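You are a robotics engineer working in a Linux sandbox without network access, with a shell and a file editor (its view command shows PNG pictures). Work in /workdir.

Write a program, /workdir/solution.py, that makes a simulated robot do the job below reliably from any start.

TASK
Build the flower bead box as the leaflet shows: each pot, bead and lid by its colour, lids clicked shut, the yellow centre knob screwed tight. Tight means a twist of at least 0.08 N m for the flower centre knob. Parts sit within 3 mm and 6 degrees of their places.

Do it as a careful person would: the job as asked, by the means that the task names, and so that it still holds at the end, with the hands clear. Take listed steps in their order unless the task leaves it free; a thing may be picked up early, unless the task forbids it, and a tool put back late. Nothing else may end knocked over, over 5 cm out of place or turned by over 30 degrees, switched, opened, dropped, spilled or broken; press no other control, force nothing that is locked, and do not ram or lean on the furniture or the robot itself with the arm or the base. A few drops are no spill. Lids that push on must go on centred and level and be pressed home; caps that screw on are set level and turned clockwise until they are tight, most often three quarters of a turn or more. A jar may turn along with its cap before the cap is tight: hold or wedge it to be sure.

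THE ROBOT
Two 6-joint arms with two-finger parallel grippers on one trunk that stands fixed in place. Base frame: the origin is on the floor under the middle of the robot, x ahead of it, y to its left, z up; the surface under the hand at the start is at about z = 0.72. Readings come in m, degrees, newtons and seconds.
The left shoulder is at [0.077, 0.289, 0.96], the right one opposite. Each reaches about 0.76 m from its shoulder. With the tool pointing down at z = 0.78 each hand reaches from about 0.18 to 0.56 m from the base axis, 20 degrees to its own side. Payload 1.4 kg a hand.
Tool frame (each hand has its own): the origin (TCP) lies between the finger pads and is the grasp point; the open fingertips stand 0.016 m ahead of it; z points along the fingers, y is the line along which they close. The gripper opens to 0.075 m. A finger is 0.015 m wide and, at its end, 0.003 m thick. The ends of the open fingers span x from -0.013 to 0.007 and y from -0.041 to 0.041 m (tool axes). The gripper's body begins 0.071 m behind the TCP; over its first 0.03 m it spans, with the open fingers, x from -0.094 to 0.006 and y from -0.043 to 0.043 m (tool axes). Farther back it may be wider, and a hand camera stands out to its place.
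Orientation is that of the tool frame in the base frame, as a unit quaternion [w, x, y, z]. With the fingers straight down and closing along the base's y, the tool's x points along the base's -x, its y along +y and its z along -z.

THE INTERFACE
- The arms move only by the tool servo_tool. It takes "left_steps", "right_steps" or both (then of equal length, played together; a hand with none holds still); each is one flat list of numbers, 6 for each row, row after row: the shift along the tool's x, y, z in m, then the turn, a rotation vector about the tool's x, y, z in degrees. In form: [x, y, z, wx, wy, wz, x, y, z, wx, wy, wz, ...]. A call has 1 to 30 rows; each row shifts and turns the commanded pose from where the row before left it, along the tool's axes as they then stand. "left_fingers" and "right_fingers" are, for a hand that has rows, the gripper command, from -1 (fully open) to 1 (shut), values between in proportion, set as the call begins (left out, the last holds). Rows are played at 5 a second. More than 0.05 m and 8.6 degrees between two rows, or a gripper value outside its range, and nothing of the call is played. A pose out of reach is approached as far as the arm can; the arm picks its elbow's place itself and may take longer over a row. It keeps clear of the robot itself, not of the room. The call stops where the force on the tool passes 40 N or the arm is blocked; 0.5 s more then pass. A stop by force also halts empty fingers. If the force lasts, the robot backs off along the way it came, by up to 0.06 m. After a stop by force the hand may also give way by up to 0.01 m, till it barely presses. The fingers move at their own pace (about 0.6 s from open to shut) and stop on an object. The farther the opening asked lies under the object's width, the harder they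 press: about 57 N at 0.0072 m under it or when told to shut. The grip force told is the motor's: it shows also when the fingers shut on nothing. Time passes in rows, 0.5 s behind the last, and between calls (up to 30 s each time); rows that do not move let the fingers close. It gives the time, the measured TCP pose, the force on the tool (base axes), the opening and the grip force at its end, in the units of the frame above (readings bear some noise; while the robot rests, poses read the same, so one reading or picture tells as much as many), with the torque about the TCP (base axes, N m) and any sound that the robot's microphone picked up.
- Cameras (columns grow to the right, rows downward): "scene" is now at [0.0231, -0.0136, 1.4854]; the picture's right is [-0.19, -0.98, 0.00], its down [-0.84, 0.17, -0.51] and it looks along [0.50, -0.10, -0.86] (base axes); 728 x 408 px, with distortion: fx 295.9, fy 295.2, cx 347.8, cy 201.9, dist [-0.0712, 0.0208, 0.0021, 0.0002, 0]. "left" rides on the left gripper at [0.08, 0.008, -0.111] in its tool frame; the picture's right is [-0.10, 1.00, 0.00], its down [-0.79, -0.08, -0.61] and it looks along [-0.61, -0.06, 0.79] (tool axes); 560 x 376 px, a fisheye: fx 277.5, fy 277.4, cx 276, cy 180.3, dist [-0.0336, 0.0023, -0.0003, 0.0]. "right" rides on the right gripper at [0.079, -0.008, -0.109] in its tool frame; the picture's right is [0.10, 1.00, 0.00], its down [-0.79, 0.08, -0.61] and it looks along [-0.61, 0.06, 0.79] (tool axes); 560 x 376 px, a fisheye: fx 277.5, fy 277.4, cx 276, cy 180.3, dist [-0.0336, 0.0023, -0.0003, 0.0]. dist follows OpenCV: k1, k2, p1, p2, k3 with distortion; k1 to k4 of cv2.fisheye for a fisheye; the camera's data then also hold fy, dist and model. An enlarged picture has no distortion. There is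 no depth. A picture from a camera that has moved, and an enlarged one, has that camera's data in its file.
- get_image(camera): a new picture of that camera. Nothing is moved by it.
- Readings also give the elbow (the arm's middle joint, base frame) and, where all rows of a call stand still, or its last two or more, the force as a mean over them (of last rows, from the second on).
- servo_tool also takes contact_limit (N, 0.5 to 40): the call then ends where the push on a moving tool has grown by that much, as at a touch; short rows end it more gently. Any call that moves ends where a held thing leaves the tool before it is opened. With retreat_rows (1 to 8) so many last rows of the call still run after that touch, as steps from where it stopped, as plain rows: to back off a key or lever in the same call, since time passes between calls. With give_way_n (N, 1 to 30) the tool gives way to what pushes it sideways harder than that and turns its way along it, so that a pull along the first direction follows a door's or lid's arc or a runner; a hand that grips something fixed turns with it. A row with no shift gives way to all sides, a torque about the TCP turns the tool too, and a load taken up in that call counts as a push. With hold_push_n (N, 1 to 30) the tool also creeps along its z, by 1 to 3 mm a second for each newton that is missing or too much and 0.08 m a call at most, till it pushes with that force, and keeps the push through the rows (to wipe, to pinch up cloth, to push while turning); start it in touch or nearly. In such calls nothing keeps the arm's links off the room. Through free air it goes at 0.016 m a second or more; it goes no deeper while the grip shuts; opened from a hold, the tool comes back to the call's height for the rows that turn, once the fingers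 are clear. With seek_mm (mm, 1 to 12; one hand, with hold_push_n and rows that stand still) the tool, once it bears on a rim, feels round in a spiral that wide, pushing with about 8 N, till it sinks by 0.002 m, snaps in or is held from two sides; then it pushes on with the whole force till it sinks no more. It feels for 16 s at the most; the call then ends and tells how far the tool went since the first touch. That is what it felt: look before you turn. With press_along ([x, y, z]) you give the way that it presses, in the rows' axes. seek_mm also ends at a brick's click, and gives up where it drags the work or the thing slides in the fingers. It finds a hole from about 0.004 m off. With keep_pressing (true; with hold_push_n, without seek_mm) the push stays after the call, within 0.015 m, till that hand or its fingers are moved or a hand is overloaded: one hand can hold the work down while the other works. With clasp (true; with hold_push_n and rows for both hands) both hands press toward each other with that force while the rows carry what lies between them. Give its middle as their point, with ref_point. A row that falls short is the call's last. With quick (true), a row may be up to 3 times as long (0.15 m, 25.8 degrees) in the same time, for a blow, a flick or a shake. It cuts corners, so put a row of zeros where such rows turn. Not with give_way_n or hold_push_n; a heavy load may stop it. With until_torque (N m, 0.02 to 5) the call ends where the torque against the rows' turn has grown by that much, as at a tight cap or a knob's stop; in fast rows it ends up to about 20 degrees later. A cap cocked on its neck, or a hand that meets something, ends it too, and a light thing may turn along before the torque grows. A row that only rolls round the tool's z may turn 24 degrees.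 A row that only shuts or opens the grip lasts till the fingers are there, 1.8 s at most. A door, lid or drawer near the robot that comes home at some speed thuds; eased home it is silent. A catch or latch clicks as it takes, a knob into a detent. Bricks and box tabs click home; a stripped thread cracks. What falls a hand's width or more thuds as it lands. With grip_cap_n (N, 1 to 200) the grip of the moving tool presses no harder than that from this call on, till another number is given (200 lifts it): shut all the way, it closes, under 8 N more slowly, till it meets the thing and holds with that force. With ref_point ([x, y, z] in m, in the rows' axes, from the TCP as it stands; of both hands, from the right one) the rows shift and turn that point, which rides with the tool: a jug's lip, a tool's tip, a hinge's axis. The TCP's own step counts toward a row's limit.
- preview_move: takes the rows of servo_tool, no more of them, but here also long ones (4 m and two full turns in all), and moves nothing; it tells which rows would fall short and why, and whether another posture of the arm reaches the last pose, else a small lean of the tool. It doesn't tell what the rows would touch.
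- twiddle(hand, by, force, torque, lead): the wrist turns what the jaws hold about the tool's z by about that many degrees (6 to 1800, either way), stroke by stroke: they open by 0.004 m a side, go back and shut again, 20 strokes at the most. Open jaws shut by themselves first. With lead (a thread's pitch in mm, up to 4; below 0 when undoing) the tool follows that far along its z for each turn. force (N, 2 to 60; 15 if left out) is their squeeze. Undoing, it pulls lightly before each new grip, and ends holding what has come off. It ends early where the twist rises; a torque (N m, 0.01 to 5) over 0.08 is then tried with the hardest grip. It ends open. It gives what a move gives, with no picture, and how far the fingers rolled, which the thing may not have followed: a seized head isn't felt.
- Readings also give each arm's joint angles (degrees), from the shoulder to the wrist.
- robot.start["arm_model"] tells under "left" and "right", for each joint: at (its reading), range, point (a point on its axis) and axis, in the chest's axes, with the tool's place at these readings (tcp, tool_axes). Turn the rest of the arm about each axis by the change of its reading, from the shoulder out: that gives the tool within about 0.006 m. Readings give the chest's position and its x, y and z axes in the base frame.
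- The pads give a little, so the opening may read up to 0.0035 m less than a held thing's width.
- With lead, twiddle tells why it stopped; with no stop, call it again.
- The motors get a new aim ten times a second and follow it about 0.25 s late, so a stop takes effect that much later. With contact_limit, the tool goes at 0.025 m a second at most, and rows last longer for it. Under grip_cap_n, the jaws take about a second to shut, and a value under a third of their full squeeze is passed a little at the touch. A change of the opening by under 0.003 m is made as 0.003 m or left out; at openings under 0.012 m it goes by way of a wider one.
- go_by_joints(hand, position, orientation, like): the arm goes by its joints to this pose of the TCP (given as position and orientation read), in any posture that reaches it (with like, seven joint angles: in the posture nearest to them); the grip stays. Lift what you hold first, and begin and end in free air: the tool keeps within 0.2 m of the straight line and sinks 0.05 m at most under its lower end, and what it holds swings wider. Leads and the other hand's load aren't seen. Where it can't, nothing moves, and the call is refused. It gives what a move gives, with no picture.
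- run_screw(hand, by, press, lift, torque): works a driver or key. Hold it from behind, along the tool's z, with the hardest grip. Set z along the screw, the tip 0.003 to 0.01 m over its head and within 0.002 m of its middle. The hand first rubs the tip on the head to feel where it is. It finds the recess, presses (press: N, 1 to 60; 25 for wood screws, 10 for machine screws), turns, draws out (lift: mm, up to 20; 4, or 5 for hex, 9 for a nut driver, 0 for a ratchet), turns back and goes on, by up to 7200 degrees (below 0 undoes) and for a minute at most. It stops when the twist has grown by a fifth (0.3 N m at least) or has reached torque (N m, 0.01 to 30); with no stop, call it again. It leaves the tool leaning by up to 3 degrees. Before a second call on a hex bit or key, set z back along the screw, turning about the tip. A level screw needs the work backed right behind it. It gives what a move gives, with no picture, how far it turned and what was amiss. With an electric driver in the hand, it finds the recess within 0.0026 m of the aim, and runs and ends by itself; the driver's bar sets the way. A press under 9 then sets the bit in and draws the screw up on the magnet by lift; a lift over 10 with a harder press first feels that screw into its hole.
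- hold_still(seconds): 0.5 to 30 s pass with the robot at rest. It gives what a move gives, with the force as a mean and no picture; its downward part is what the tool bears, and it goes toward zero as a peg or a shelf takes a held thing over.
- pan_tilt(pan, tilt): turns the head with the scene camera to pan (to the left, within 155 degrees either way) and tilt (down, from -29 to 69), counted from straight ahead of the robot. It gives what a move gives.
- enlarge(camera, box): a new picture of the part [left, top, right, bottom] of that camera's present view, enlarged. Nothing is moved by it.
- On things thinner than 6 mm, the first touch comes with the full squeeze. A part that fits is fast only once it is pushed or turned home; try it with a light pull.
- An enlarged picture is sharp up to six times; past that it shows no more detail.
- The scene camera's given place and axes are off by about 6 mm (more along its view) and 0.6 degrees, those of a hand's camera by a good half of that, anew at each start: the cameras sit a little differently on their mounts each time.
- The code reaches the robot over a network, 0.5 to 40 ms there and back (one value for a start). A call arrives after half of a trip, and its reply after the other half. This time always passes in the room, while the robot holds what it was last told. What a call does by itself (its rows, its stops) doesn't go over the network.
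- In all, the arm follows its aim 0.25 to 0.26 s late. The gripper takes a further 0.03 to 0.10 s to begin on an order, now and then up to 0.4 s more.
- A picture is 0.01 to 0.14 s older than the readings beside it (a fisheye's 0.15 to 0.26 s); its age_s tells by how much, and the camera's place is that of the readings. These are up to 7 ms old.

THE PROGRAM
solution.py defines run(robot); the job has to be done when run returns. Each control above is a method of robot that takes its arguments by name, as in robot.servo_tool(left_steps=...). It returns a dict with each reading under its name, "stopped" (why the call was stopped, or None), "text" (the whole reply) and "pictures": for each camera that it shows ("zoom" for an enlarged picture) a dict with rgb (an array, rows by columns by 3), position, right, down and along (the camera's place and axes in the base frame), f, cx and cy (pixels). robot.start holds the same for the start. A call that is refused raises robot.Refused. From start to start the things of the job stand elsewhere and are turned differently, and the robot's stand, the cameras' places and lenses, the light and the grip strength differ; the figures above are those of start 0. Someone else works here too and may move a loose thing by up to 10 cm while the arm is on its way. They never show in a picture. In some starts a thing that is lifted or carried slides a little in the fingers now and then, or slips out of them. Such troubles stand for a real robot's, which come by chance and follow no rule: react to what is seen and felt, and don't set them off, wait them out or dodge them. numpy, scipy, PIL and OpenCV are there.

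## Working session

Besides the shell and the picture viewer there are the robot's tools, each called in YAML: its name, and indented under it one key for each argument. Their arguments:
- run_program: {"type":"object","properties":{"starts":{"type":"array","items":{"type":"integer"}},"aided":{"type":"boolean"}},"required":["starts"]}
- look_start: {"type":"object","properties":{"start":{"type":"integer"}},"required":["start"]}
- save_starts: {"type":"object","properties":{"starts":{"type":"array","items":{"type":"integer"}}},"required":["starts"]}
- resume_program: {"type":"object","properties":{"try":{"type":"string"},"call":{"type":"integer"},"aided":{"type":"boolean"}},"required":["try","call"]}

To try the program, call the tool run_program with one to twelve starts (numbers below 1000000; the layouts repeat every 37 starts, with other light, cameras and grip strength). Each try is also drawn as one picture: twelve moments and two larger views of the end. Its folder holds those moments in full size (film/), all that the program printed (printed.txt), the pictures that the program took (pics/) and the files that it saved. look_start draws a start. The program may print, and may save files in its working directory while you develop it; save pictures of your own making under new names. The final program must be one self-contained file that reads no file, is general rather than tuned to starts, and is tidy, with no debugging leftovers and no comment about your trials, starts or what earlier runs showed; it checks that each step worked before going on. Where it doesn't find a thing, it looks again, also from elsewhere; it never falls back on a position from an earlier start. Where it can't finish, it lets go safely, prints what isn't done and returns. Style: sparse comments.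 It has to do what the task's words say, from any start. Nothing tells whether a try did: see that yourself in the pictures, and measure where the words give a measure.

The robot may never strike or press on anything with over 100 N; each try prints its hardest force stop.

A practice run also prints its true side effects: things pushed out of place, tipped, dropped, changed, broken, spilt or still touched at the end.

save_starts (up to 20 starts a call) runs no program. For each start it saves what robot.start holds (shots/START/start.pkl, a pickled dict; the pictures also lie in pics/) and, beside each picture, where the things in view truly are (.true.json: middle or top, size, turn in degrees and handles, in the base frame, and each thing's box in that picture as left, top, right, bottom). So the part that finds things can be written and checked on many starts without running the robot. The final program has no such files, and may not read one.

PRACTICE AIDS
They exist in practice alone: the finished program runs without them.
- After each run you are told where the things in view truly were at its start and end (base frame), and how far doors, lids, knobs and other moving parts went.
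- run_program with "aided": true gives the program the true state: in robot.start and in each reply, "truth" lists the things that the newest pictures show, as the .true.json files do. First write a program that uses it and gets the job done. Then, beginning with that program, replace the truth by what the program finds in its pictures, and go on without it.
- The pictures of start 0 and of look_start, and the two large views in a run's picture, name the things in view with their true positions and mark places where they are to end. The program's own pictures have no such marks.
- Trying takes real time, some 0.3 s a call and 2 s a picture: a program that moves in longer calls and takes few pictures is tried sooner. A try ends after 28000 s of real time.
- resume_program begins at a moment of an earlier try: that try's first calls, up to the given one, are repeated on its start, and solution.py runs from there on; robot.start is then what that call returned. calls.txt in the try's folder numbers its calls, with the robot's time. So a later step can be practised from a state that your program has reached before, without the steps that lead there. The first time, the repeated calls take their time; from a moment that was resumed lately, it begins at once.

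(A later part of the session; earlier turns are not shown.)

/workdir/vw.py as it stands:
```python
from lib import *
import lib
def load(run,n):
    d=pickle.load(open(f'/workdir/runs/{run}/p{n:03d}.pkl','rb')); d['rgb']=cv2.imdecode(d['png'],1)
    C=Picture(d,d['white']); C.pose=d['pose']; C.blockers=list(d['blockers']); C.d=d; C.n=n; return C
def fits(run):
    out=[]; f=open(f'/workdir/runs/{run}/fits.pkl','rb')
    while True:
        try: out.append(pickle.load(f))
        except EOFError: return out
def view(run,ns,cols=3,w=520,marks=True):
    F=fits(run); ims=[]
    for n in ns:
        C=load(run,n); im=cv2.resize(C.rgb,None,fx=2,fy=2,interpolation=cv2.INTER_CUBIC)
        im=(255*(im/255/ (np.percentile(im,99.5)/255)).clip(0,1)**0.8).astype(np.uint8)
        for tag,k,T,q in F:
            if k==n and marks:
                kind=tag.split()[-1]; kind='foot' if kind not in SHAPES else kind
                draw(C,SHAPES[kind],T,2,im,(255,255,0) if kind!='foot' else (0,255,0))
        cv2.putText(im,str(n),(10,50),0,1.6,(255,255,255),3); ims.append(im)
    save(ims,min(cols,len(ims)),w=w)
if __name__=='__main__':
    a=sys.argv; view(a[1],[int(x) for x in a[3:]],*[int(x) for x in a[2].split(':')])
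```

run_program:
  starts: [296,297,298,299,300,301,302,303,304,306,307,308]
  aided: true

```text
start 296: the program ran to its end; ended at 1427 s after 965 calls; force stops 0; side effects: none; picture: runs/035_start296/film.png
truly, at the start (base frame, m): flower box foot middle [0.526, -0.08, 0.751], turned -90.0 degrees; round bead middle [0.475, 0.065, 0.734], turned -155.0 degrees; petal pot middle [0.45, 0.203, 0.738], turned -120.0 degrees; petal pot middle [0.535, 0.246, 0.738], turned -50.0 degrees; round bead middle [0.37, -0.25, 0.728], turned 59.0 degrees; round bead middle [0.353, -0.205, 0.728], turned -62.0 degrees; petal pot middle [0.539, 0.162, 0.738], turned -105.0 degrees; petal pot middle [0.539, 0.073, 0.738], turned -70.0 degrees; round bead middle [0.377, 0.061, 0.728], turned 74.0 degrees; petal pot middle [0.43, 0.29, 0.738], turned 36.0 degrees; round bead middle [0.394, 0.107, 0.729], turned -93.0 degrees; petal lid middle [0.449, -0.307, 0.738], turned -75.0 degrees; petal lid middle [0.535, -0.412, 0.738], turned -125.0 degrees; petal lid middle [0.539, -0.234, 0.738], turned -100.0 degrees; petal lid middle [0.54, -0.323, 0.738], turned -65.0 degrees; petal lid middle [0.449, -0.388, 0.738], turned -110.0 degrees
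truly, at the end (base frame, m): flower box foot middle [0.313, 0.006, 0.745], turned -18.0 degrees; round bead middle [0.329, 0.057, 0.743], turned 5.0 degrees; petal pot middle [0.364, 0.0, 0.743], turned -90.0 degrees; petal pot middle [0.268, 0.031, 0.743], turned 54.0 degrees; round bead middle [0.37, 0.0, 0.743], turned 59.0 degrees; round bead middle [0.329, -0.055, 0.743], turned -135.0 degrees; petal pot middle [0.327, 0.05, 0.743], turned -18.0 degrees; petal pot middle [0.268, -0.03, 0.743], turned 125.0 degrees; round bead middle [0.263, -0.033, 0.743], turned -71.0 degrees; petal pot middle [0.327, -0.05, 0.743], turned -162.0 degrees; round bead middle [0.263, 0.035, 0.743], turned -76.0 degrees; petal lid middle [0.327, 0.05, 0.761], turned -19.0 degrees; petal lid middle [0.364, 0.0, 0.761], turned -89.0 degrees; petal lid middle [0.327, -0.05, 0.761], turned -161.0 degrees; petal lid middle [0.268, -0.03, 0.761], turned 125.0 degrees; petal lid middle [0.268, 0.031, 0.761], turned 54.0 degrees
The box is built.

start 297: the program ran to its end; ended at 1454 s after 1021 calls; force stops 0; side effects: none; picture: runs/035_start297/film.png
truly, at the start (base frame, m): flower box foot middle [0.476, -0.03, 0.751], turned -90.0 degrees; round bead middle [0.411, 0.165, 0.734], turned -31.0 degrees; petal pot middle [0.4, 0.253, 0.738], turned -120.0 degrees; petal pot middle [0.485, 0.296, 0.738], turned -50.0 degrees; round bead middle [0.395, -0.195, 0.734], turned -90.0 degrees; round bead middle [0.299, -0.174, 0.728], turned 2.0 degrees; petal pot middle [0.489, 0.212, 0.738], turned -105.0 degrees; petal pot middle [0.489, 0.123, 0.738], turned -70.0 degrees; round bead middle [0.296, 0.132, 0.728], turned -16.0 degrees; petal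 pot middle [0.411, 0.386, 0.738], turned -122.0 degrees; round bead middle [0.233, 0.157, 0.728], turned 60.0 degrees; petal lid middle [0.399, -0.257, 0.738], turned -75.0 degrees; petal lid middle [0.475, -0.349, 0.738], turned 104.0 degrees; petal lid middle [0.489, -0.184, 0.738], turned -100.0 degrees; petal lid middle [0.49, -0.273, 0.738], turned -65.0 degrees; petal lid middle [0.377, -0.358, 0.738], turned -91.0 degrees
truly, at the end (base frame, m): flower box foot middle [0.422, -0.021, 0.751], turned -90.0 degrees; round bead middle [0.475, -0.022, 0.749], turned 118.0 degrees; petal pot middle [0.433, -0.071, 0.749], turned -162.0 degrees; petal pot middle [0.433, 0.029, 0.749], turned -18.0 degrees; round bead middle [0.434, -0.077, 0.749], turned -166.0 degrees; round bead middle [0.369, -0.055, 0.749], turned -139.0 degrees; petal pot middle [0.469, -0.022, 0.749], turned -91.0 degrees; petal pot middle [0.374, 0.01, 0.749], turned 53.0 degrees; round bead middle [0.369, 0.014, 0.749], turned 125.0 degrees; petal pot middle [0.374, -0.052, 0.749], turned 125.0 degrees; round bead middle [0.435, 0.034, 0.749], turned -175.0 degrees; petal lid middle [0.469, -0.022, 0.767], turned -90.0 degrees; petal lid middle [0.433, -0.071, 0.767], turned -162.0 degrees; petal lid middle [0.374, -0.052, 0.767], turned 126.0 degrees; petal lid middle [0.374, 0.01, 0.767], turned 54.0 degrees; petal lid middle [0.433, 0.029, 0.767], turned -19.0 degrees
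The box is built.

start 298: the program ran to its end; ended at 1375 s after 962 calls; force stops 0; side effects: none; picture: runs/035_start298/film.png
truly, at the start (base frame, m): flower box foot middle [0.526, 0.07, 0.751], turned -90.0 degrees; round bead middle [0.424, 0.218, 0.734], turned 5.0 degrees; petal pot middle [0.45, 0.353, 0.738], turned -120.0 degrees; petal pot middle [0.535, 0.396, 0.738], turned -50.0 degrees; round bead middle [0.358, -0.111, 0.728], turned -20.0 degrees; round bead middle [0.435, -0.045, 0.734], turned -90.0 degrees; petal pot middle [0.539, 0.312, 0.738], turned -105.0 degrees; petal pot middle [0.539, 0.223, 0.738], turned -70.0 degrees; round bead middle [0.435, 0.185, 0.734], turned -90.0 degrees; petal pot middle [0.44, 0.448, 0.738], turned 11.0 degrees; round bead middle [0.478, 0.269, 0.734], turned 99.0 degrees; petal lid middle [0.435, -0.122, 0.738], turned -68.0 degrees; petal lid middle [0.535, -0.262, 0.738], turned -125.0 degrees; petal lid middle [0.523, -0.081, 0.738], turned -58.0 degrees; petal lid middle [0.54, -0.173, 0.738], turned -65.0 degrees; petal lid middle [0.449, -0.238, 0.738], turned -110.0 degrees
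truly, at the end (base frame, m): flower box foot middle [0.312, 0.011, 0.745], turned -90.0 degrees; petal pot middle [0.323, -0.039, 0.743], turned -160.0 degrees; petal pot middle [0.322, 0.061, 0.743], turned -18.0 degrees; round bead middle [0.325, -0.045, 0.743], turned -90.0 degrees; petal pot middle [0.359, 0.011, 0.743], turned -90.0 degrees; petal pot middle [0.263, 0.041, 0.743], turned 54.0 degrees; round bead middle [0.258, 0.044, 0.743], turned 114.0 degrees; petal pot middle [0.264, -0.021, 0.743], turned 127.0 degrees; petal lid middle [0.359, 0.011, 0.761], turned -89.0 degrees; petal lid middle [0.323, -0.039, 0.761], turned -160.0 degrees; petal lid middle [0.264, -0.021, 0.761], turned 127.0 degrees; petal lid middle [0.263, 0.041, 0.761], turned 54.0 degrees; petal lid middle [0.322, 0.061, 0.761], turned -18.0 degrees; flower centre knob middle [0.306, 0.011, 0.769], turned 10.0 degrees
Trouble with the purple pot: the purple pot is not where it was
The box is built.

start 299: the program ran to its end; ended at 1284 s after 849 calls; force stops 0; side effects: none; picture: runs/035_start299/film.png
truly, at the start (base frame, m): flower box foot middle [0.526, -0.08, 0.751], turned -90.0 degrees; round bead middle [0.286, 0.045, 0.728], turned -175.0 degrees; petal pot middle [0.45, 0.203, 0.738], turned -120.0 degrees; petal pot middle [0.533, 0.233, 0.738], turned 77.0 degrees; round bead middle [0.371, -0.31, 0.728], turned -26.0 degrees; round bead middle [0.435, -0.195, 0.734], turned -90.0 degrees; petal pot middle [0.539, 0.162, 0.738], turned -105.0 degrees; petal pot middle [0.539, 0.073, 0.738], turned -70.0 degrees; round bead middle [0.453, 0.037, 0.734], turned 39.0 degrees; petal pot middle [0.43, 0.308, 0.738], turned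 166.0 degrees; round bead middle [0.374, 0.189, 0.728], turned -75.0 degrees; petal lid middle [0.449, -0.307, 0.738], turned -75.0 degrees; petal lid middle [0.535, -0.412, 0.738], turned -125.0 degrees; petal lid middle [0.539, -0.234, 0.738], turned -100.0 degrees; petal lid middle [0.54, -0.323, 0.738], turned -65.0 degrees; petal lid middle [0.449, -0.388, 0.738], turned -110.0 degrees
truly, at the end (base frame, m): flower box foot middle [0.307, -0.012, 0.745], turned -163.0 degrees; round bead middle [0.324, -0.062, 0.743], turned 172.0 degrees; petal pot middle [0.262, -0.037, 0.743], turned 126.0 degrees; petal pot middle [0.358, -0.008, 0.743], turned -91.0 degrees; round bead middle [0.258, -0.041, 0.743], turned -94.0 degrees; round bead middle [0.259, 0.029, 0.743], turned 51.0 degrees; petal pot middle [0.321, -0.057, 0.743], turned -163.0 degrees; petal pot middle [0.323, 0.043, 0.743], turned -19.0 degrees; round bead middle [0.324, 0.048, 0.743], turned 122.0 degrees; petal pot middle [0.264, 0.025, 0.743], turned 53.0 degrees; round bead middle [0.364, -0.008, 0.743], turned -80.0 degrees; petal lid middle [0.321, -0.057, 0.761], turned -163.0 degrees; petal lid middle [0.262, -0.037, 0.761], turned 126.0 degrees; petal lid middle [0.264, 0.025, 0.761], turned 53.0 degrees; petal lid middle [0.323, 0.043, 0.761], turned -19.0 degrees; petal lid middle [0.358, -0.008, 0.761], turned -91.0 degrees
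The box is built.

start 300: the program ran to its end; ended at 1331 s after 909 calls; force stops 0; side effects: none; picture: runs/035_start300/film.png
truly, at the start (base frame, m): flower box foot middle [0.526, -0.08, 0.751], turned -90.0 degrees; round bead middle [0.39, 0.131, 0.728], turned -159.0 degrees; petal pot middle [0.45, 0.203, 0.738], turned -120.0 degrees; petal pot middle [0.534, 0.253, 0.738], turned -7.0 degrees; round bead middle [0.475, -0.218, 0.734], turned -97.0 degrees; round bead middle [0.409, -0.167, 0.734], turned 93.0 degrees; petal pot middle [0.539, 0.162, 0.738], turned -105.0 degrees; petal pot middle [0.539, 0.073, 0.738], turned -70.0 degrees; round bead middle [0.411, -0.01, 0.734], turned -160.0 degrees; petal pot middle [0.5, 0.342, 0.738], turned 54.0 degrees; round bead middle [0.445, 0.135, 0.734], turned -90.0 degrees; petal lid middle [0.449, -0.307, 0.738], turned -75.0 degrees; petal lid middle [0.535, -0.412, 0.738], turned -125.0 degrees; petal lid middle [0.539, -0.234, 0.738], turned -100.0 degrees; petal lid middle [0.541, -0.309, 0.738], turned -17.0 degrees; petal lid middle [0.449, -0.388, 0.738], turned -110.0 degrees
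truly, at the end (base frame, m): flower box foot middle [0.308, -0.002, 0.745], turned -90.0 degrees; round bead middle [0.361, -0.003, 0.743], turned -114.0 degrees; petal pot middle [0.319, -0.053, 0.743], turned -162.0 degrees; petal pot middle [0.32, 0.048, 0.743], turned -19.0 degrees; round bead middle [0.321, -0.059, 0.743], turned -169.0 degrees; round bead middle [0.254, -0.036, 0.743], turned -51.0 degrees; petal pot middle [0.356, -0.003, 0.743], turned -91.0 degrees; petal pot middle [0.26, 0.03, 0.743], turned 53.0 degrees; petal pot middle [0.26, -0.033, 0.743], turned 125.0 degrees; round bead middle [0.322, 0.053, 0.743], turned -13.0 degrees; petal lid middle [0.356, -0.003, 0.761], turned -91.0 degrees; petal lid middle [0.319, -0.053, 0.761], turned -162.0 degrees; petal lid middle [0.26, -0.033, 0.761], turned 126.0 degrees; petal lid middle [0.26, 0.03, 0.761], turned 54.0 degrees; petal lid middle [0.32, 0.048, 0.761], turned -19.0 degrees; flower centre knob middle [0.303, -0.002, 0.769], turned 8.0 degrees
Trouble with the red lid: the red lid is not where it was
The box is built.

start 301: the program ran to its end; ended at 1472 s after 1012 calls; force stops 0; side effects: none; picture: runs/035_start301/film.png
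truly, at the start (base frame, m): flower box foot middle [0.476, 0.02, 0.751], turned -90.0 degrees; round bead middle [0.274, 0.189, 0.728], turned 96.0 degrees; petal pot middle [0.383, 0.297, 0.738], turned -37.0 degrees; petal pot middle [0.485, 0.346, 0.738], turned -50.0 degrees; round bead middle [0.368, -0.135, 0.734], turned -2.0 degrees; round bead middle [0.308, -0.122, 0.728], turned -86.0 degrees; petal pot middle [0.489, 0.262, 0.738], turned -105.0 degrees; petal pot middle [0.489, 0.173, 0.738], turned -70.0 degrees; round bead middle [0.36, 0.13, 0.734], turned -9.0 degrees; petal pot middle [0.395, 0.441, 0.738], turned -122.0 degrees; round bead middle [0.341, 0.228, 0.728], turned -11.0 degrees; petal lid middle [0.399, -0.207, 0.738], turned -75.0 degrees; petal lid middle [0.485, -0.312, 0.738], turned -125.0 degrees; petal lid middle [0.489, -0.134, 0.738], turned -100.0 degrees; petal lid middle [0.49, -0.223, 0.738], turned -65.0 degrees; petal lid middle [0.402, -0.296, 0.738], turned -179.0 degrees
truly, at the end (base frame, m): flower box foot middle [0.429, 0.026, 0.751], turned -90.0 degrees; round bead middle [0.482, 0.027, 0.749], turned -160.0 degrees; petal pot middle [0.44, -0.024, 0.749], turned -161.0 degrees; petal pot middle [0.44, 0.077, 0.749], turned -19.0 degrees; round bead middle [0.442, -0.029, 0.749], turned -77.0 degrees; round bead middle [0.376, -0.01, 0.749], turned 129.0 degrees; petal pot middle [0.477, 0.027, 0.749], turned -90.0 degrees; petal pot middle [0.38, 0.057, 0.749], turned 54.0 degrees; round bead middle [0.375, 0.061, 0.749], turned -133.0 degrees; petal pot middle [0.381, -0.006, 0.749], turned 126.0 degrees; petal lid middle [0.477, 0.027, 0.767], turned -89.0 degrees; petal lid middle [0.44, -0.024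, 0.767], turned -160.0 degrees; petal lid middle [0.381, -0.006, 0.767], turned 126.0 degrees; petal lid middle [0.38, 0.057, 0.767], turned 54.0 degrees; petal lid middle [0.44, 0.077, 0.767], turned -19.0 degrees; flower centre knob middle [0.423, 0.026, 0.775], turned 102.0 degrees
The box is built.

start 302: the program ran to its end; ended at 1357 s after 936 calls; force stops 0; side effects: none; picture: runs/035_start302/film.png
truly, at the start (base frame, m): flower box foot middle [0.576, -0.08, 0.751], turned -90.0 degrees; round bead middle [0.469, 0.09, 0.734], turned -173.0 degrees; petal pot middle [0.5, 0.203, 0.738], turned -120.0 degrees; petal pot middle [0.585, 0.246, 0.738], turned -50.0 degrees; round bead middle [0.535, -0.252, 0.734], turned -7.0 degrees; round bead middle [0.442, -0.186, 0.729], turned 95.0 degrees; petal pot middle [0.589, 0.162, 0.738], turned -105.0 degrees; petal pot middle [0.589, 0.073, 0.738], turned -70.0 degrees; round bead middle [0.485, 0.035, 0.734], turned -90.0 degrees; petal pot middle [0.566, 0.342, 0.738], turned 36.0 degrees; round bead middle [0.464, 0.134, 0.734], turned 15.0 degrees; petal lid middle [0.499, -0.307, 0.738], turned -75.0 degrees; petal lid middle [0.589, -0.403, 0.738], turned 83.0 degrees; petal lid middle [0.588, -0.215, 0.738], turned -11.0 degrees; petal lid middle [0.59, -0.323, 0.738], turned -65.0 degrees; petal lid middle [0.499, -0.388, 0.738], turned -110.0 degrees
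truly, at the end (base frame, m): flower box foot middle [0.343, -0.004, 0.745], turned -89.0 degrees; round bead middle [0.397, -0.004, 0.743], turned -172.0 degrees; petal pot middle [0.355, -0.054, 0.743], turned -161.0 degrees; petal pot middle [0.353, 0.046, 0.743], turned -18.0 degrees; round bead middle [0.356, -0.06, 0.743], turned -77.0 degrees; round bead middle [0.29, -0.039, 0.743], turned 101.0 degrees; petal pot middle [0.391, -0.004, 0.743], turned -89.0 degrees; petal pot middle [0.295, 0.026, 0.743], turned 55.0 degrees; round bead middle [0.29, 0.031, 0.743], turned 86.0 degrees; petal pot middle [0.295, -0.035, 0.743], turned 126.0 degrees; round bead middle [0.355, 0.052, 0.743], turned 86.0 degrees; petal lid middle [0.391, -0.004, 0.761], turned -88.0 degrees; petal lid middle [0.355, -0.054, 0.761], turned -162.0 degrees; petal lid middle [0.295, -0.035, 0.761], turned 127.0 degrees; petal lid middle [0.295, 0.026, 0.761], turned 55.0 degrees; petal lid middle [0.353, 0.046, 0.761], turned -18.0 degrees
The box is built.

start 303: the program ran to its end; ended at 562 s after 411 calls; force stops 0; side effects: none; picture: runs/035_start303/film.png
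truly, at the start (base frame, m): flower box foot middle [0.526, -0.08, 0.751], turned -90.0 degrees; round bead middle [0.3, 0.056, 0.728], turned 28.0 degrees; petal pot middle [0.45, 0.203, 0.738], turned -120.0 degrees; petal pot middle [0.549, 0.314, 0.738], turned 117.0 degrees; round bead middle [0.393, -0.225, 0.728], turned 91.0 degrees; round bead middle [0.389, -0.175, 0.729], turned -89.0 degrees; petal pot middle [0.539, 0.162, 0.738], turned -105.0 degrees; petal pot middle [0.504, 0.083, 0.738], turned -157.0 degrees; round bead middle [0.435, 0.035, 0.734], turned -90.0 degrees; petal pot middle [0.441, 0.338, 0.738], turned 119.0 degrees; round bead middle [0.333, 0.148, 0.728], turned 41.0 degrees; petal lid middle [0.449, -0.307, 0.738], turned -75.0 degrees; petal lid middle [0.535, -0.412, 0.738], turned -125.0 degrees; petal lid middle [0.539, -0.234, 0.738], turned -100.0 degrees; petal lid middle [0.54, -0.323, 0.738], turned -65.0 degrees; petal lid middle [0.449, -0.388, 0.738], turned -110.0 degrees
truly, at the end (base frame, m): flower box foot middle [0.311, -0.001, 0.745], turned -90.0 degrees; round bead middle [0.356, 0.219, 0.728], turned 26.0 degrees; petal pot middle [0.45, 0.203, 0.738], turned -120.0 degrees; petal pot middle [0.322, 0.05, 0.743], turned -18.0 degrees; round bead middle [0.393, -0.225, 0.728], turned 91.0 degrees; round bead middle [0.389, -0.175, 0.729], turned -89.0 degrees; petal pot middle [0.358, -0.001, 0.743], turned -90.0 degrees; petal pot middle [0.263, 0.03, 0.743], turned 54.0 degrees; round bead middle [0.435, 0.035, 0.734], turned -90.0 degrees; petal pot middle [0.422, 0.242, 0.748], turned 169.0 degrees; round bead middle [0.333, 0.148, 0.728], turned 41.0 degrees; petal lid middle [0.449, -0.307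, 0.738], turned -75.0 degrees; petal lid middle [0.535, -0.412, 0.738], turned -125.0 degrees; petal lid middle [0.539, -0.234, 0.738], turned -100.0 degrees; petal lid middle [0.54, -0.323, 0.738], turned -65.0 degrees; petal lid middle [0.449, -0.388, 0.738], turned -110.0 degrees
Trouble with the purple pot: stopped in row 6 (left hand): the held thing left the tool; the commanded pose is now the measured one
Trouble with the teal pot: stopped in row 10 (left hand): the held thing left the tool; the commanded pose is now the measured one
Trouble with the teal pot: the teal pot is not where it was
Trouble with the teal pot: the teal pot is not where it was
Trouble with the teal pot: the teal pot is not where it was
Trouble with the teal pot: the teal pot is not where it was
Trouble with the teal pot: the teal pot is not where it was
Trouble with the teal pot: the teal pot is not where it was
Trouble with the teal pot: the teal pot is not where it was
Stopped: the teal pot is not where it was. Not done: [('the teal pot', functools.partial(<bound method Job.fit of <<run_path>.Job object at 0x7f75cb438c20>>, <<run_path>.Part object at 0x7f75db6360f0>))].

start 304: the program ran to its end; ended at 1326 s after 900 calls; force stops 0; side effects: none; picture: runs/035_start304/film.png
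truly, at the start (base frame, m): flower box foot middle [0.526, -0.08, 0.751], turned -90.0 degrees; round bead middle [0.3, 0.113, 0.728], turned 143.0 degrees; petal pot middle [0.445, 0.203, 0.738], turned -7.0 degrees; petal pot middle [0.535, 0.246, 0.738], turned -50.0 degrees; round bead middle [0.423, -0.239, 0.734], turned 132.0 degrees; round bead middle [0.435, -0.195, 0.734], turned -90.0 degrees; petal pot middle [0.539, 0.162, 0.738], turned -105.0 degrees; petal pot middle [0.51, 0.069, 0.738], turned -95.0 degrees; round bead middle [0.416, -0.023, 0.734], turned -91.0 degrees; petal pot middle [0.492, 0.333, 0.738], turned 3.0 degrees; round bead middle [0.393, 0.192, 0.728], turned -81.0 degrees; petal lid middle [0.449, -0.307, 0.738], turned -75.0 degrees; petal lid middle [0.535, -0.412, 0.738], turned -125.0 degrees; petal lid middle [0.539, -0.234, 0.738], turned -100.0 degrees; petal lid middle [0.54, -0.323, 0.738], turned -65.0 degrees; petal lid middle [0.449, -0.388, 0.738], turned -110.0 degrees
truly, at the end (base frame, m): flower box foot middle [0.313, -0.024, 0.745], turned -162.0 degrees; round bead middle [0.329, -0.075, 0.743], turned 76.0 degrees; petal pot middle [0.269, -0.05, 0.743], turned 126.0 degrees; petal pot middle [0.364, -0.019, 0.743], turned -90.0 degrees; round bead middle [0.263, -0.054, 0.743], turned -13.0 degrees; round bead middle [0.264, 0.015, 0.743], turned 77.0 degrees; petal pot middle [0.327, -0.069, 0.743], turned -162.0 degrees; petal pot middle [0.328, 0.032, 0.743], turned -19.0 degrees; petal pot middle [0.269, 0.013, 0.743], turned 53.0 degrees; round bead middle [0.37, -0.019, 0.743], turned -51.0 degrees; petal lid middle [0.327, -0.069, 0.761], turned -162.0 degrees; petal lid middle [0.269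, -0.05, 0.761], turned 126.0 degrees; petal lid middle [0.269, 0.013, 0.761], turned 54.0 degrees; petal lid middle [0.328, 0.032, 0.761], turned -19.0 degrees; petal lid middle [0.364, -0.019, 0.761], turned -90.0 degrees; flower centre knob middle [0.312, -0.019, 0.769], turned 2.0 degrees
The box is built.

start 306: the program ran to its end; ended at 1515 s after 1019 calls; force stops 0; side effects: none; picture: runs/035_start306/film.png
truly, at the start (base frame, m): flower box foot middle [0.526, -0.13, 0.751], turned -90.0 degrees; round bead middle [0.349, 0.051, 0.728], turned 37.0 degrees; petal pot middle [0.45, 0.153, 0.738], turned -120.0 degrees; petal pot middle [0.532, 0.187, 0.738], turned 90.0 degrees; round bead middle [0.352, -0.253, 0.728], turned -69.0 degrees; round bead middle [0.435, -0.245, 0.734], turned -90.0 degrees; petal pot middle [0.539, 0.112, 0.738], turned -105.0 degrees; petal pot middle [0.539, 0.023, 0.738], turned -70.0 degrees; round bead middle [0.407, -0.079, 0.734], turned 161.0 degrees; petal pot middle [0.471, 0.288, 0.738], turned 111.0 degrees; round bead middle [0.43, 0.042, 0.734], turned 164.0 degrees; petal lid middle [0.453, -0.31, 0.738], turned -11.0 degrees; petal lid middle [0.535, -0.462, 0.738], turned -125.0 degrees; petal lid middle [0.539, -0.284, 0.738], turned -100.0 degrees; petal lid middle [0.54, -0.373, 0.738], turned -65.0 degrees; petal lid middle [0.449, -0.438, 0.738], turned -110.0 degrees
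truly, at the end (base frame, m): flower box foot middle [0.309, 0.001, 0.745], turned -161.0 degrees; round bead middle [0.326, -0.049, 0.743], turned 11.0 degrees; petal pot middle [0.265, -0.025, 0.743], turned 127.0 degrees; petal pot middle [0.36, 0.007, 0.743], turned -89.0 degrees; round bead middle [0.26, -0.029, 0.743], turned 147.0 degrees; round bead middle [0.259, 0.039, 0.743], turned 34.0 degrees; petal pot middle [0.325, -0.043, 0.743], turned -161.0 degrees; petal pot middle [0.323, 0.057, 0.743], turned -18.0 degrees; petal pot middle [0.264, 0.036, 0.743], turned 55.0 degrees; round bead middle [0.366, 0.007, 0.743], turned -27.0 degrees; petal lid middle [0.325, -0.043, 0.761], turned -161.0 degrees; petal lid middle [0.265, -0.025, 0.761], turned 127.0 degrees; petal lid middle [0.264, 0.036, 0.761], turned 55.0 degrees; petal lid middle [0.322, 0.057, 0.761], turned -18.0 degrees; petal lid middle [0.36, 0.007, 0.761], turned -89.0 degrees; flower centre knob middle [0.307, 0.007, 0.769], turned 11.0 degrees
The box is built.

start 307: the program ran to its end; ended at 1544 s after 1023 calls; force stops 0; side effects: none; picture: runs/035_start307/film.png
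truly, at the start (base frame, m): flower box foot middle [0.476, -0.13, 0.751], turned -90.0 degrees; round bead middle [0.359, 0.043, 0.734], turned -103.0 degrees; petal pot middle [0.391, 0.157, 0.738], turned 153.0 degrees; petal pot middle [0.485, 0.196, 0.738], turned -50.0 degrees; round bead middle [0.32, -0.319, 0.728], turned -175.0 degrees; round bead middle [0.385, -0.245, 0.734], turned -90.0 degrees; petal pot middle [0.482, 0.105, 0.738], turned 162.0 degrees; petal pot middle [0.483, 0.007, 0.738], turned -111.0 degrees; round bead middle [0.385, -0.015, 0.734], turned -90.0 degrees; petal pot middle [0.399, 0.239, 0.738], turned -80.0 degrees; round bead middle [0.422, 0.076, 0.734], turned -162.0 degrees; petal lid middle [0.399, -0.357, 0.738], turned -75.0 degrees; petal lid middle [0.485, -0.462, 0.738], turned -125.0 degrees; petal lid middle [0.489, -0.284, 0.738], turned -100.0 degrees; petal lid middle [0.49, -0.373, 0.738], turned -65.0 degrees; petal lid middle [0.399, -0.438, 0.738], turned -110.0 degrees
truly, at the end (base frame, m): flower box foot middle [0.431, -0.032, 0.751], turned -90.0 degrees; round bead middle [0.484, -0.032, 0.749], turned -110.0 degrees; petal pot middle [0.442, -0.082, 0.749], turned -162.0 degrees; petal pot middle [0.441, 0.018, 0.749], turned -18.0 degrees; round bead middle [0.443, -0.088, 0.749], turned 112.0 degrees; round bead middle [0.377, -0.065, 0.749], turned 117.0 degrees; petal pot middle [0.478, -0.032, 0.749], turned -90.0 degrees; petal pot middle [0.382, 0.0, 0.749], turned 53.0 degrees; petal pot middle [0.382, -0.063, 0.749], turned 126.0 degrees; round bead middle [0.443, 0.024, 0.749], turned 117.0 degrees; petal lid middle [0.478, -0.032, 0.767], turned -90.0 degrees; petal lid middle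 [0.441, -0.082, 0.767], turned -162.0 degrees; petal lid middle [0.382, -0.062, 0.767], turned 126.0 degrees; petal lid middle [0.382, 0.0, 0.767], turned 53.0 degrees; petal lid middle [0.441, 0.018, 0.767], turned -20.0 degrees; flower centre knob middle [0.425, -0.032, 0.775], turned 102.0 degrees
The box is built.

start 308: the program ran to its end; ended at 1536 s after 1057 calls; force stops 0; side effects: none; picture: runs/035_start308/film.png
truly, at the start (base frame, m): flower box foot middle [0.526, -0.08, 0.751], turned -90.0 degrees; round bead middle [0.316, 0.042, 0.728], turned -65.0 degrees; petal pot middle [0.432, 0.222, 0.738], turned 33.0 degrees; petal pot middle [0.549, 0.293, 0.738], turned -41.0 degrees; round bead middle [0.392, -0.233, 0.728], turned 30.0 degrees; round bead middle [0.482, -0.213, 0.734], turned 13.0 degrees; petal pot middle [0.539, 0.162, 0.738], turned -105.0 degrees; petal pot middle [0.539, 0.073, 0.738], turned -70.0 degrees; round bead middle [0.409, -0.016, 0.734], turned 61.0 degrees; petal pot middle [0.431, 0.343, 0.738], turned -13.0 degrees; round bead middle [0.482, 0.14, 0.734], turned 97.0 degrees; petal lid middle [0.449, -0.307, 0.738], turned -75.0 degrees; petal lid middle [0.535, -0.412, 0.738], turned -125.0 degrees; petal lid middle [0.539, -0.234, 0.738], turned -100.0 degrees; petal lid middle [0.54, -0.323, 0.738], turned -65.0 degrees; petal lid middle [0.449, -0.388, 0.738], turned -110.0 degrees
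truly, at the end (base frame, m): flower box foot middle [0.313, 0.004, 0.745], turned -19.0 degrees; petal pot middle [0.365, -0.003, 0.743], turned -91.0 degrees; petal pot middle [0.269, 0.03, 0.743], turned 52.0 degrees; round bead middle [0.371, -0.004, 0.743], turned 58.0 degrees; round bead middle [0.329, -0.057, 0.743], turned 104.0 degrees; petal pot middle [0.329, 0.048, 0.743], turned -19.0 degrees; petal pot middle [0.268, -0.032, 0.743], turned 124.0 degrees; petal pot middle [0.327, -0.052, 0.743], turned -163.0 degrees; petal lid middle [0.329, 0.048, 0.761], turned -20.0 degrees; petal lid middle [0.365, -0.003, 0.761], turned -91.0 degrees; petal lid middle [0.327, -0.052, 0.761], turned -163.0 degrees; petal lid middle [0.268, -0.032, 0.761], turned 125.0 degrees; petal lid middle [0.269, 0.03, 0.761], turned 53.0 degrees; flower centre knob middle [0.312, -0.002, 0.769], turned -172.0 degrees
The box is built.
```

```bash
cd /workdir && grep -nE "STEP|TROUBLE|route|see|REPLY|slid" runs/035_start303/log.txt | awk -F: '{split($2,a," "); if (a[1]>=230) print}' | cut -c1-200 | head -150
```

```text
298:234   see red pot p63 q 1.0 [547.2 163.9 722.6] yaw -15.6 tilt 0.5
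307:240   see red pot p64 q 1.0 [545.4 161.3 722.7] yaw -15.7 tilt 0.5
314:247   see held red pot p65 q 0.984 [542.  164.7 736.2] yaw -15.3 tilt 1.5
317:252   see held red pot p66 q 1.0 [362.2   3.3 760.9] yaw -1.3 tilt 0.6
319:252   see foot p66 q 0.742 [305.1   3.5 719.4] yaw -0.8 tilt 0.2
330:259   see held red pot p67 q 0.979 [363.9   3.1 739.7] yaw -0.7 tilt 0.6
332:259   see foot p67 q 0.69 [304.4   2.9 719.8] yaw -1.0 tilt 0.1
338:260   see held red pot p68 q 0.989 [363.3   1.4 739.8] yaw -1.0 tilt 0.7
340:260   see foot p68 q 0.688 [304.8   2.9 719.9] yaw -0.9 tilt 0.1
361:268   see held red pot p69 q 0.947 [364.2   1.4 731.1] yaw -0.7 tilt 0.2
363:268   see foot p69 q 0.676 [304.3   2.5 719.9] yaw -0.9 tilt 0.1
366:272   see foot p70 q 0.686 [304.2   2.8 719.9] yaw -1.0 tilt 0.0
367:272   see fitted red pot p70 q 0.969 [364.1   1.6 730.4] yaw -0.9 tilt 0.4
370:272 STEP the purple pot real 521 cpu 43
371:272 route purple pot 3.032 left grip 180.0 12.0 [0.3235 0.0586 0.7309] 70.953 True
373:277   see purple pot p71 q 1.0 [543.7 312.  721.1] yaw -154.2 tilt 0.9
382:283   see purple pot p72 q 1.0 [544.7 312.4 721.1] yaw -154.2 tilt 0.9
393:292   see held purple pot p73 q 0.989 [540.6 312.1 735.3] yaw -154.2 tilt 1.6
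395:294    REPLY stopped in row 6 (left hand): the held thing left the tool; the commanded pose is now the measured one
396:294 TROUBLE stopped in row 6 (left hand): the held thing left the tool; the commanded pose is now the measured one
397:294 STEP the purple pot real 554 cpu 44
399:294   see lost purple pot p74 q 0.995 [521.2 302.6 722. ] yaw -159.5 tilt 0.8
401:304   see red lid p75 q 0.981 [ 453.2 -301.2  725.9] yaw 15.1 tilt 0.0
402:304   see purple pot p75 q 0.568 [ 446.  -375.7  725.9] yaw 36.5 tilt 0.0
403:304   see purple lid p75 q 0.99 [ 452.8 -386.   725.9] yaw -17.3 tilt 0.0
404:304   see yellow knob p75 q 0.868 [ 445.7 -490.2  725.8] yaw 7.6 tilt 0.2
405:304   see red lid p76 q 0.99 [ 453.1 -301.3  725.9] yaw 14.7 tilt 0.1
406:304   see teal pot p77 q 1.0 [437.9 337.4 725.6] yaw -150.8 tilt 0.1
407:304   see red lid p78 q 0.971 [ 452.8 -301.1  726. ] yaw 14.5 tilt 0.1
408:304   see purple pot p78 q 0.585 [ 444.3 -380.5  726. ] yaw 4.8 tilt 0.0
409:304   see purple lid p78 q 0.932 [ 452.4 -386.   726. ] yaw -19.8 tilt 0.1
410:304   see blue pot p78 q 0.521 [ 530.8 -309.8  725.8] yaw 21.8 tilt 0.0
411:304   see blue lid p78 q 0.932 [ 542.3 -316.6  726.1] yaw 24.1 tilt 0.1
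412:304   see teal pot p78 q 0.619 [ 534.6 -227.4  726. ] yaw -53.6 tilt 0.0
413:304   see teal lid p78 q 1.0 [ 543.4 -232.   725.8] yaw -8.9 tilt 0.1
414:304   see orange pot p78 q 0.477 [ 525.4 -401.8  725.9] yaw -35.4 tilt 0.1
415:304   see orange lid p78 q 0.961 [ 536.8 -411.3  726. ] yaw -34.7 tilt 0.1
416:304   see yellow knob p78 q 0.863 [ 445.5 -490.3  725.6] yaw 4.2 tilt 0.2
417:304   see blue pot p79 q 1.0 [506.   79.6 725.3] yaw -67.5 tilt 0.0
418:304   see teal pot p79 q 0.594 [ 535.2 -226.5  726. ] yaw -35.8 tilt 0.0
419:304   see teal lid p79 q 0.971 [ 543.4 -232.   725.8] yaw -9.1 tilt 0.1
420:304   see purple pot p80 q 0.989 [521.4 300.2 725.5] yaw -159.1 tilt 0.1
421:304   see blue pot p80 q 1.0 [506.   79.7 725.3] yaw -67.6 tilt 0.0
422:304   see teal pot p80 q 0.989 [437.8 337.3 725.6] yaw -150.9 tilt 0.1
423:304   see orange pot p80 q 1.0 [455.8 202.6 725.5] yaw -30.3 tilt 0.1
424:304 STEP the purple pot real 574 cpu 45
425:304 route purple pot 2.611 left grip 180.0 12.0 [0.3246 0.0591 0.731 ] 71.383 True
427:310   see purple pot p81 q 1.0 [520.  301.9 720.8] yaw -159.5 tilt 1.0
436:316   see purple pot p82 q 1.0 [520.6 300.8 721.3] yaw -159.6 tilt 0.9
443:323   see held purple pot p83 q 0.989 [516.7 299.7 737.1] yaw -159.6 tilt 1.7
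446:332   see held purple pot p84 q 0.983 [325.8  64.2 759.3] yaw 70.4 tilt 1.1
448:332   see foot p84 q 0.856 [304.    3.5 718.5] yaw -1.4 tilt 0.4
457:337   see held purple pot p85 q 0.961 [323.2  59.6 738. ] yaw 70.7 tilt 1.0
459:337   see foot p85 q 0.856 [303.8   3.1 718.8] yaw -1.4 tilt 0.4
482:346   see held purple pot p86 q 0.896 [323.5  59.7 730.5] yaw 70.7 tilt 1.1
484:346   see foot p86 q 0.804 [303.9   3.2 718.9] yaw -1.4 tilt 0.4
487:350   see foot p87 q 0.753 [303.8   3.4 718.7] yaw -1.4 tilt 0.4
488:350   see fitted purple pot p87 q 0.833 [323.3  59.3 729.5] yaw 70.6 tilt 0.4
491:350 STEP the blue pot real 652 cpu 47
492:350 route blue pot 6.408 left grip 153.0 0.0 [0.257  0.0393 0.7298] 142.56 True
494:360   see blue pot p88 q 0.978 [506.9  78.6 723.4] yaw -68.2 tilt 0.3
501:364   see blue pot p89 q 0.962 [506.4  77.3 723.7] yaw -68.3 tilt 0.3
508:371   see held blue pot p90 q 0.972 [504.   76.9 739.1] yaw -68.5 tilt 0.9
511:380   see held blue pot p91 q 0.983 [258.3  42.6 760.5] yaw 143.1 tilt 0.4
513:380   see foot p91 q 0.809 [303.2   3.3 720.1] yaw -1.7 tilt 0.5
528:389   see held blue pot p92 q 0.966 [255.2  42.5 739.9] yaw 139.7 tilt 2.7
530:389   see foot p92 q 0.789 [304.    3.9 720.4] yaw -1.4 tilt 0.4
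538:392   see held blue pot p93 q 0.972 [257.2  40.  740.5] yaw 142.5 tilt 0.7
540:392   see foot p93 q 0.803 [304.4   3.9 720.2] yaw -1.3 tilt 0.4
561:400   see held blue pot p94 q 0.949 [257.6  39.5 732.2] yaw 142.7 tilt 0.8
563:400   see foot p94 q 0.756 [304.3   3.5 720.3] yaw -1.3 tilt 0.4
566:403   see foot p95 q 0.775 [303.7   3.3 720.2] yaw -1.5 tilt 0.5
567:403   see fitted blue pot p95 q 0.94 [257.1  39.5 731.8] yaw 142.5 tilt 0.3
570:403 STEP the teal pot real 745 cpu 49
571:403 route teal pot 2.629 left grip 190.5 0.0 [ 0.2551 -0.03    0.7317] -145.486 True
573:409   see teal pot p96 q 0.989 [434.1 337.  721.1] yaw -151.7 tilt 1.0
582:415   see teal pot p97 q 0.994 [435.5 337.2 721.4] yaw -152.0 tilt 0.9
587:420   see held teal pot p98 q 0.983 [433.3 337.3 739.2] yaw -151.9 tilt 1.4
589:425    REPLY stopped in row 10 (left hand): the held thing left the tool; the commanded pose is now the measured one
590:425 TROUBLE stopped in row 10 (left hand): the held thing left the tool; the commanded pose is now the measured one
591:425 STEP the teal pot real 777 cpu 50
593:425   see lost teal pot p99 q 0.414 [439.6 197.  735.3] yaw -151.8 tilt 16.2
595:435   see red lid p100 q 0.99 [ 453.3 -301.3  725.9] yaw 15.1 tilt 0.0
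596:435   see purple lid p100 q 0.961 [ 452.8 -386.2  725.9] yaw -17.1 tilt 0.0
597:435   see yellow knob p100 q 0.872 [ 445.8 -490.3  725.8] yaw 7.8 tilt 0.2
598:435   see red lid p101 q 0.99 [ 453.1 -301.3  725.9] yaw 14.6 tilt 0.0
599:435   see teal pot p102 q 0.564 [424.9 247.3 725.9] yaw 89.4 tilt 0.0
600:435   see teal lid p102 q 0.612 [422.7 242.5 726. ] yaw -123.9 tilt 0.0
601:435   see red lid p103 q 0.971 [ 452.8 -301.2  726. ] yaw 14.4 tilt 0.1
602:435   see purple lid p103 q 0.942 [ 452.4 -386.   725.9] yaw -19.9 tilt 0.1
603:435   see blue lid p103 q 0.932 [ 542.3 -316.5  726.1] yaw 24.2 tilt 0.1
604:435   see teal pot p103 q 0.609 [ 534.7 -228.   726. ] yaw -55.7 tilt 0.0
605:435   see teal lid p103 q 1.0 [ 543.4 -232.   725.8] yaw -8.9 tilt 0.1
606:435   see orange pot p103 q 0.495 [ 528.4 -403.3  726. ] yaw -70.4 tilt 0.0
607:435   see orange lid p103 q 0.961 [ 536.9 -411.3  726. ] yaw -34.6 tilt 0.1
608:435   see yellow knob p103 q 0.863 [ 445.5 -490.3  725.6] yaw 4.5 tilt 0.2
609:435   see teal pot p104 q 0.596 [ 534.4 -225.4  726. ] yaw 19.1 tilt 0.0
610:435   see teal lid p104 q 0.961 [ 543.4 -232.   725.8] yaw -9.1 tilt 0.1
611:435   see teal pot p105 q 0.55 [424.2 244.3 725.9] yaw 134.6 tilt 0.0
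612:435   see teal lid p105 q 0.631 [422.4 242.5 725.9] yaw -142.3 tilt 0.0
613:435   see orange pot p105 q 0.926 [455.8 202.6 725.6] yaw -30.4 tilt 0.0
614:435 STEP the teal pot real 800 cpu 52
615:435 route teal pot 3.687 left grip 190.5 0.0 [ 0.2577 -0.0311  0.731 ] -144.501 True
617:443   see teal pot p106 q 0.335 [412.8 242.8 729.7] yaw -118.0 tilt 4.2
618:443 TROUBLE the teal pot is not where it was
619:443 STEP the teal pot real 810 cpu 53
621:455   see red lid p107 q 0.981 [ 453.2 -301.3  725.9] yaw 14.9 tilt 0.0
622:455   see purple lid p107 q 0.961 [ 452.7 -386.2  725.9] yaw -17.1 tilt 0.0
623:455   see yellow knob p107 q 0.868 [ 445.7 -490.3  725.8] yaw 7.9 tilt 0.2
624:455   see red lid p108 q 0.981 [ 453.1 -301.2  726. ] yaw 14.7 tilt 0.1
625:455   see teal pot p109 q 0.605 [428.9 239.1 725.8] yaw -90.0 tilt 0.0
626:455   see teal lid p109 q 0.699 [435.2 245.7 725.9] yaw 53.4 tilt 0.0
627:455   see red lid p110 q 0.971 [ 452.8 -301.1  726.1] yaw 14.4 tilt 0.1
628:455   see purple lid p110 q 0.903 [ 452.3 -386.   726. ] yaw -19.9 tilt 0.1
629:455   see blue lid p110 q 0.951 [ 542.3 -316.6  726.1] yaw 24.2 tilt 0.1
630:455   see teal pot p110 q 0.564 [ 535.2 -226.7  725.9] yaw 17.4 tilt 0.0
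631:455   see teal lid p110 q 1.0 [ 543.3 -232.   725.8] yaw -8.9 tilt 0.1
632:455   see orange pot p110 q 0.478 [ 525.2 -401.6  726. ] yaw -37.4 tilt 0.1
633:455   see orange lid p110 q 0.961 [ 536.8 -411.3  726. ] yaw -34.7 tilt 0.1
634:455   see yellow knob p110 q 0.868 [ 445.5 -490.3  725.6] yaw 4.1 tilt 0.2
635:455   see teal pot p111 q 0.609 [ 534.8 -225.7  726. ] yaw -33.4 tilt 0.0
636:455   see teal lid p111 q 0.961 [ 543.4 -232.   725.8] yaw -9.1 tilt 0.1
637:455   see teal pot p112 q 0.59 [424.7 247.3 725.9] yaw 89.8 tilt 0.0
638:455   see teal lid p112 q 0.68 [434.5 245.4 726.1] yaw 36.1 tilt 0.0
639:455   see orange pot p112 q 0.926 [455.8 202.6 725.6] yaw -30.3 tilt 0.0
640:455 STEP the teal pot real 831 cpu 55
641:455 route teal pot 4.088 left grip 180.0 0.0 [ 0.2577 -0.0311  0.731 ] -144.495 True
643:461   see teal pot p113 q 0.399 [418.8 237.6 717.4] yaw -102.8 tilt 15.3
644:461 TROUBLE the teal pot is not where it was
645:461 STEP the teal pot real 839 cpu 56
647:471   see red lid p114 q 0.99 [ 453.3 -301.2  725.9] yaw 15.0 tilt 0.0
648:471   see purple lid p114 q 0.971 [ 452.8 -386.1  725.9] yaw -17.2 tilt 0.0
649:471   see yellow knob p114 q 0.873 [ 445.7 -490.2  725.8] yaw 7.6 tilt 0.2
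650:471   see red lid p115 q 0.99 [ 453.1 -301.3  725.9] yaw 14.8 tilt 0.0
651:471   see teal pot p116 q 0.59 [428.5 240.5 725.9] yaw -88.6 tilt 0.0
652:471   see teal lid p116 q 0.718 [434.9 245.5 726. ] yaw 52.8 tilt 0.0
653:471   see red lid p117 q 0.961 [ 452.8 -301.2  726. ] yaw 14.4 tilt 0.1
654:471   see purple lid p117 q 0.942 [ 452.3 -386.   726. ] yaw -19.8 tilt 0.1
655:471   see blue lid p117 q 0.932 [ 542.3 -316.6  726.1] yaw 24.3 tilt 0.1
656:471   see teal pot p117 q 0.589 [ 534.6 -226.   726. ] yaw -36.0 tilt 0.0
657:471   see teal lid p117 q 0.99 [ 543.3 -232.   725.8] yaw -8.7 tilt 0.1
658:471   see orange pot p117 q 0.468 [ 525.3 -401.8  725.9] yaw -35.8 tilt 0.1
659:471   see orange lid p117 q 0.951 [ 536.9 -411.3  726. ] yaw -34.7 tilt 0.1
660:471   see yellow knob p117 q 0.881 [ 445.5 -490.3  725.6] yaw 4.3 tilt 0.2
661:471   see teal pot p118 q 0.596 [ 534.7 -225.5  726. ] yaw 18.1 tilt 0.0
662:471   see teal lid p118 q 0.971 [ 543.4 -232.   725.8] yaw -9.1 tilt 0.1
663:471   see teal pot p119 q 0.568 [424.9 247.  726. ] yaw 99.2 tilt 0.0
664:471   see teal lid p119 q 0.621 [426.3 242.5 726.1] yaw -109.9 tilt 0.0
665:471   see orange pot p119 q 0.915 [455.8 202.6 725.6] yaw -30.3 tilt 0.0
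666:471 STEP the teal pot real 859 cpu 58
```

View /workdir/runs/035_start303/film.png

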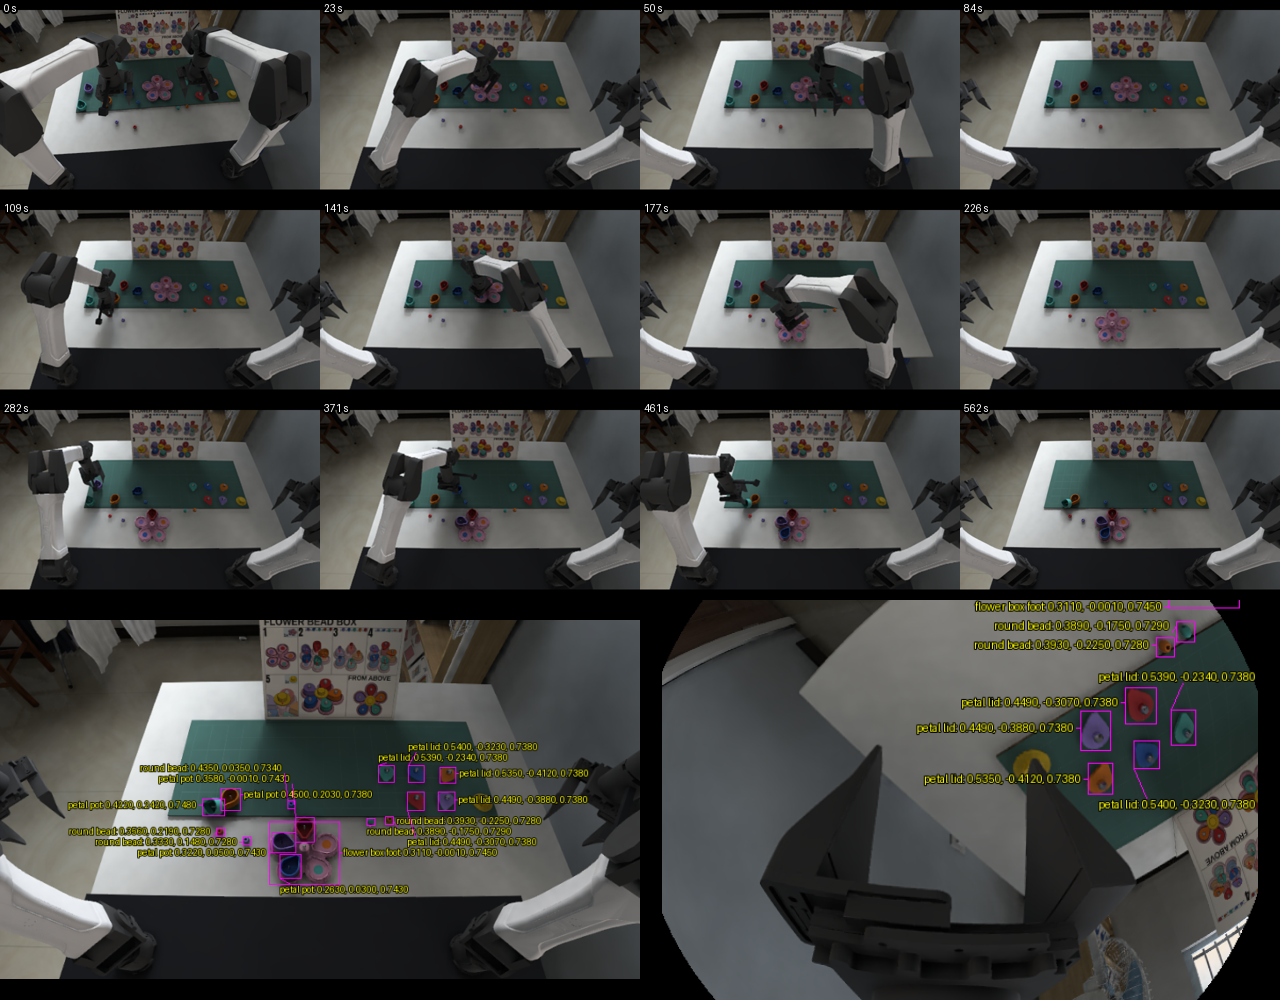

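```bash
cd /workdir && python3 vw.py 035_start303 3:480 98 99 102 105 106 113; grep -c . runs/035_start303/calls.txt; grep CHECKPOINT runs/035_start303/log.txt; grep -h "left the tool\|left the fingers" runs/0*/log.txt runs/0*/printed.txt | grep -E "TROUBLE|Trouble" | wc -l; grep -H "left the tool\|left the fingers" runs/0*/printed.txt | cut -c1-130
```

```text
411
77 CHECKPOINT findingtheparts call 60
227 CHECKPOINT thefoot call 155
272 CHECKPOINT theredpot call 190
350 CHECKPOINT thepurplepot call 254
403 CHECKPOINT thebluepot call 293
11
runs/021_start15/printed.txt:Trouble: stopped in row 7 (left hand): the held thing left the tool; the commanded pose is now the me
runs/023_start16/printed.txt:Trouble with the foot: stopped in row 11 (left hand): the held thing left the tool; the commanded pos
runs/028_start83/printed.txt:Trouble with the foot: stopped in row 24 (left hand): the held thing left the tool; the commanded pos
runs/032_start31/printed.txt:Trouble with the blue bead: stopped in row 14 (left hand): the held thing left the tool; the commande
runs/035_start303/printed.txt:Trouble with the purple pot: stopped in row 6 (left hand): the held thing left the tool; the command
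runs/035_start303/printed.txt:Trouble with the teal pot: stopped in row 10 (left hand): the held thing left the tool; the commande
```

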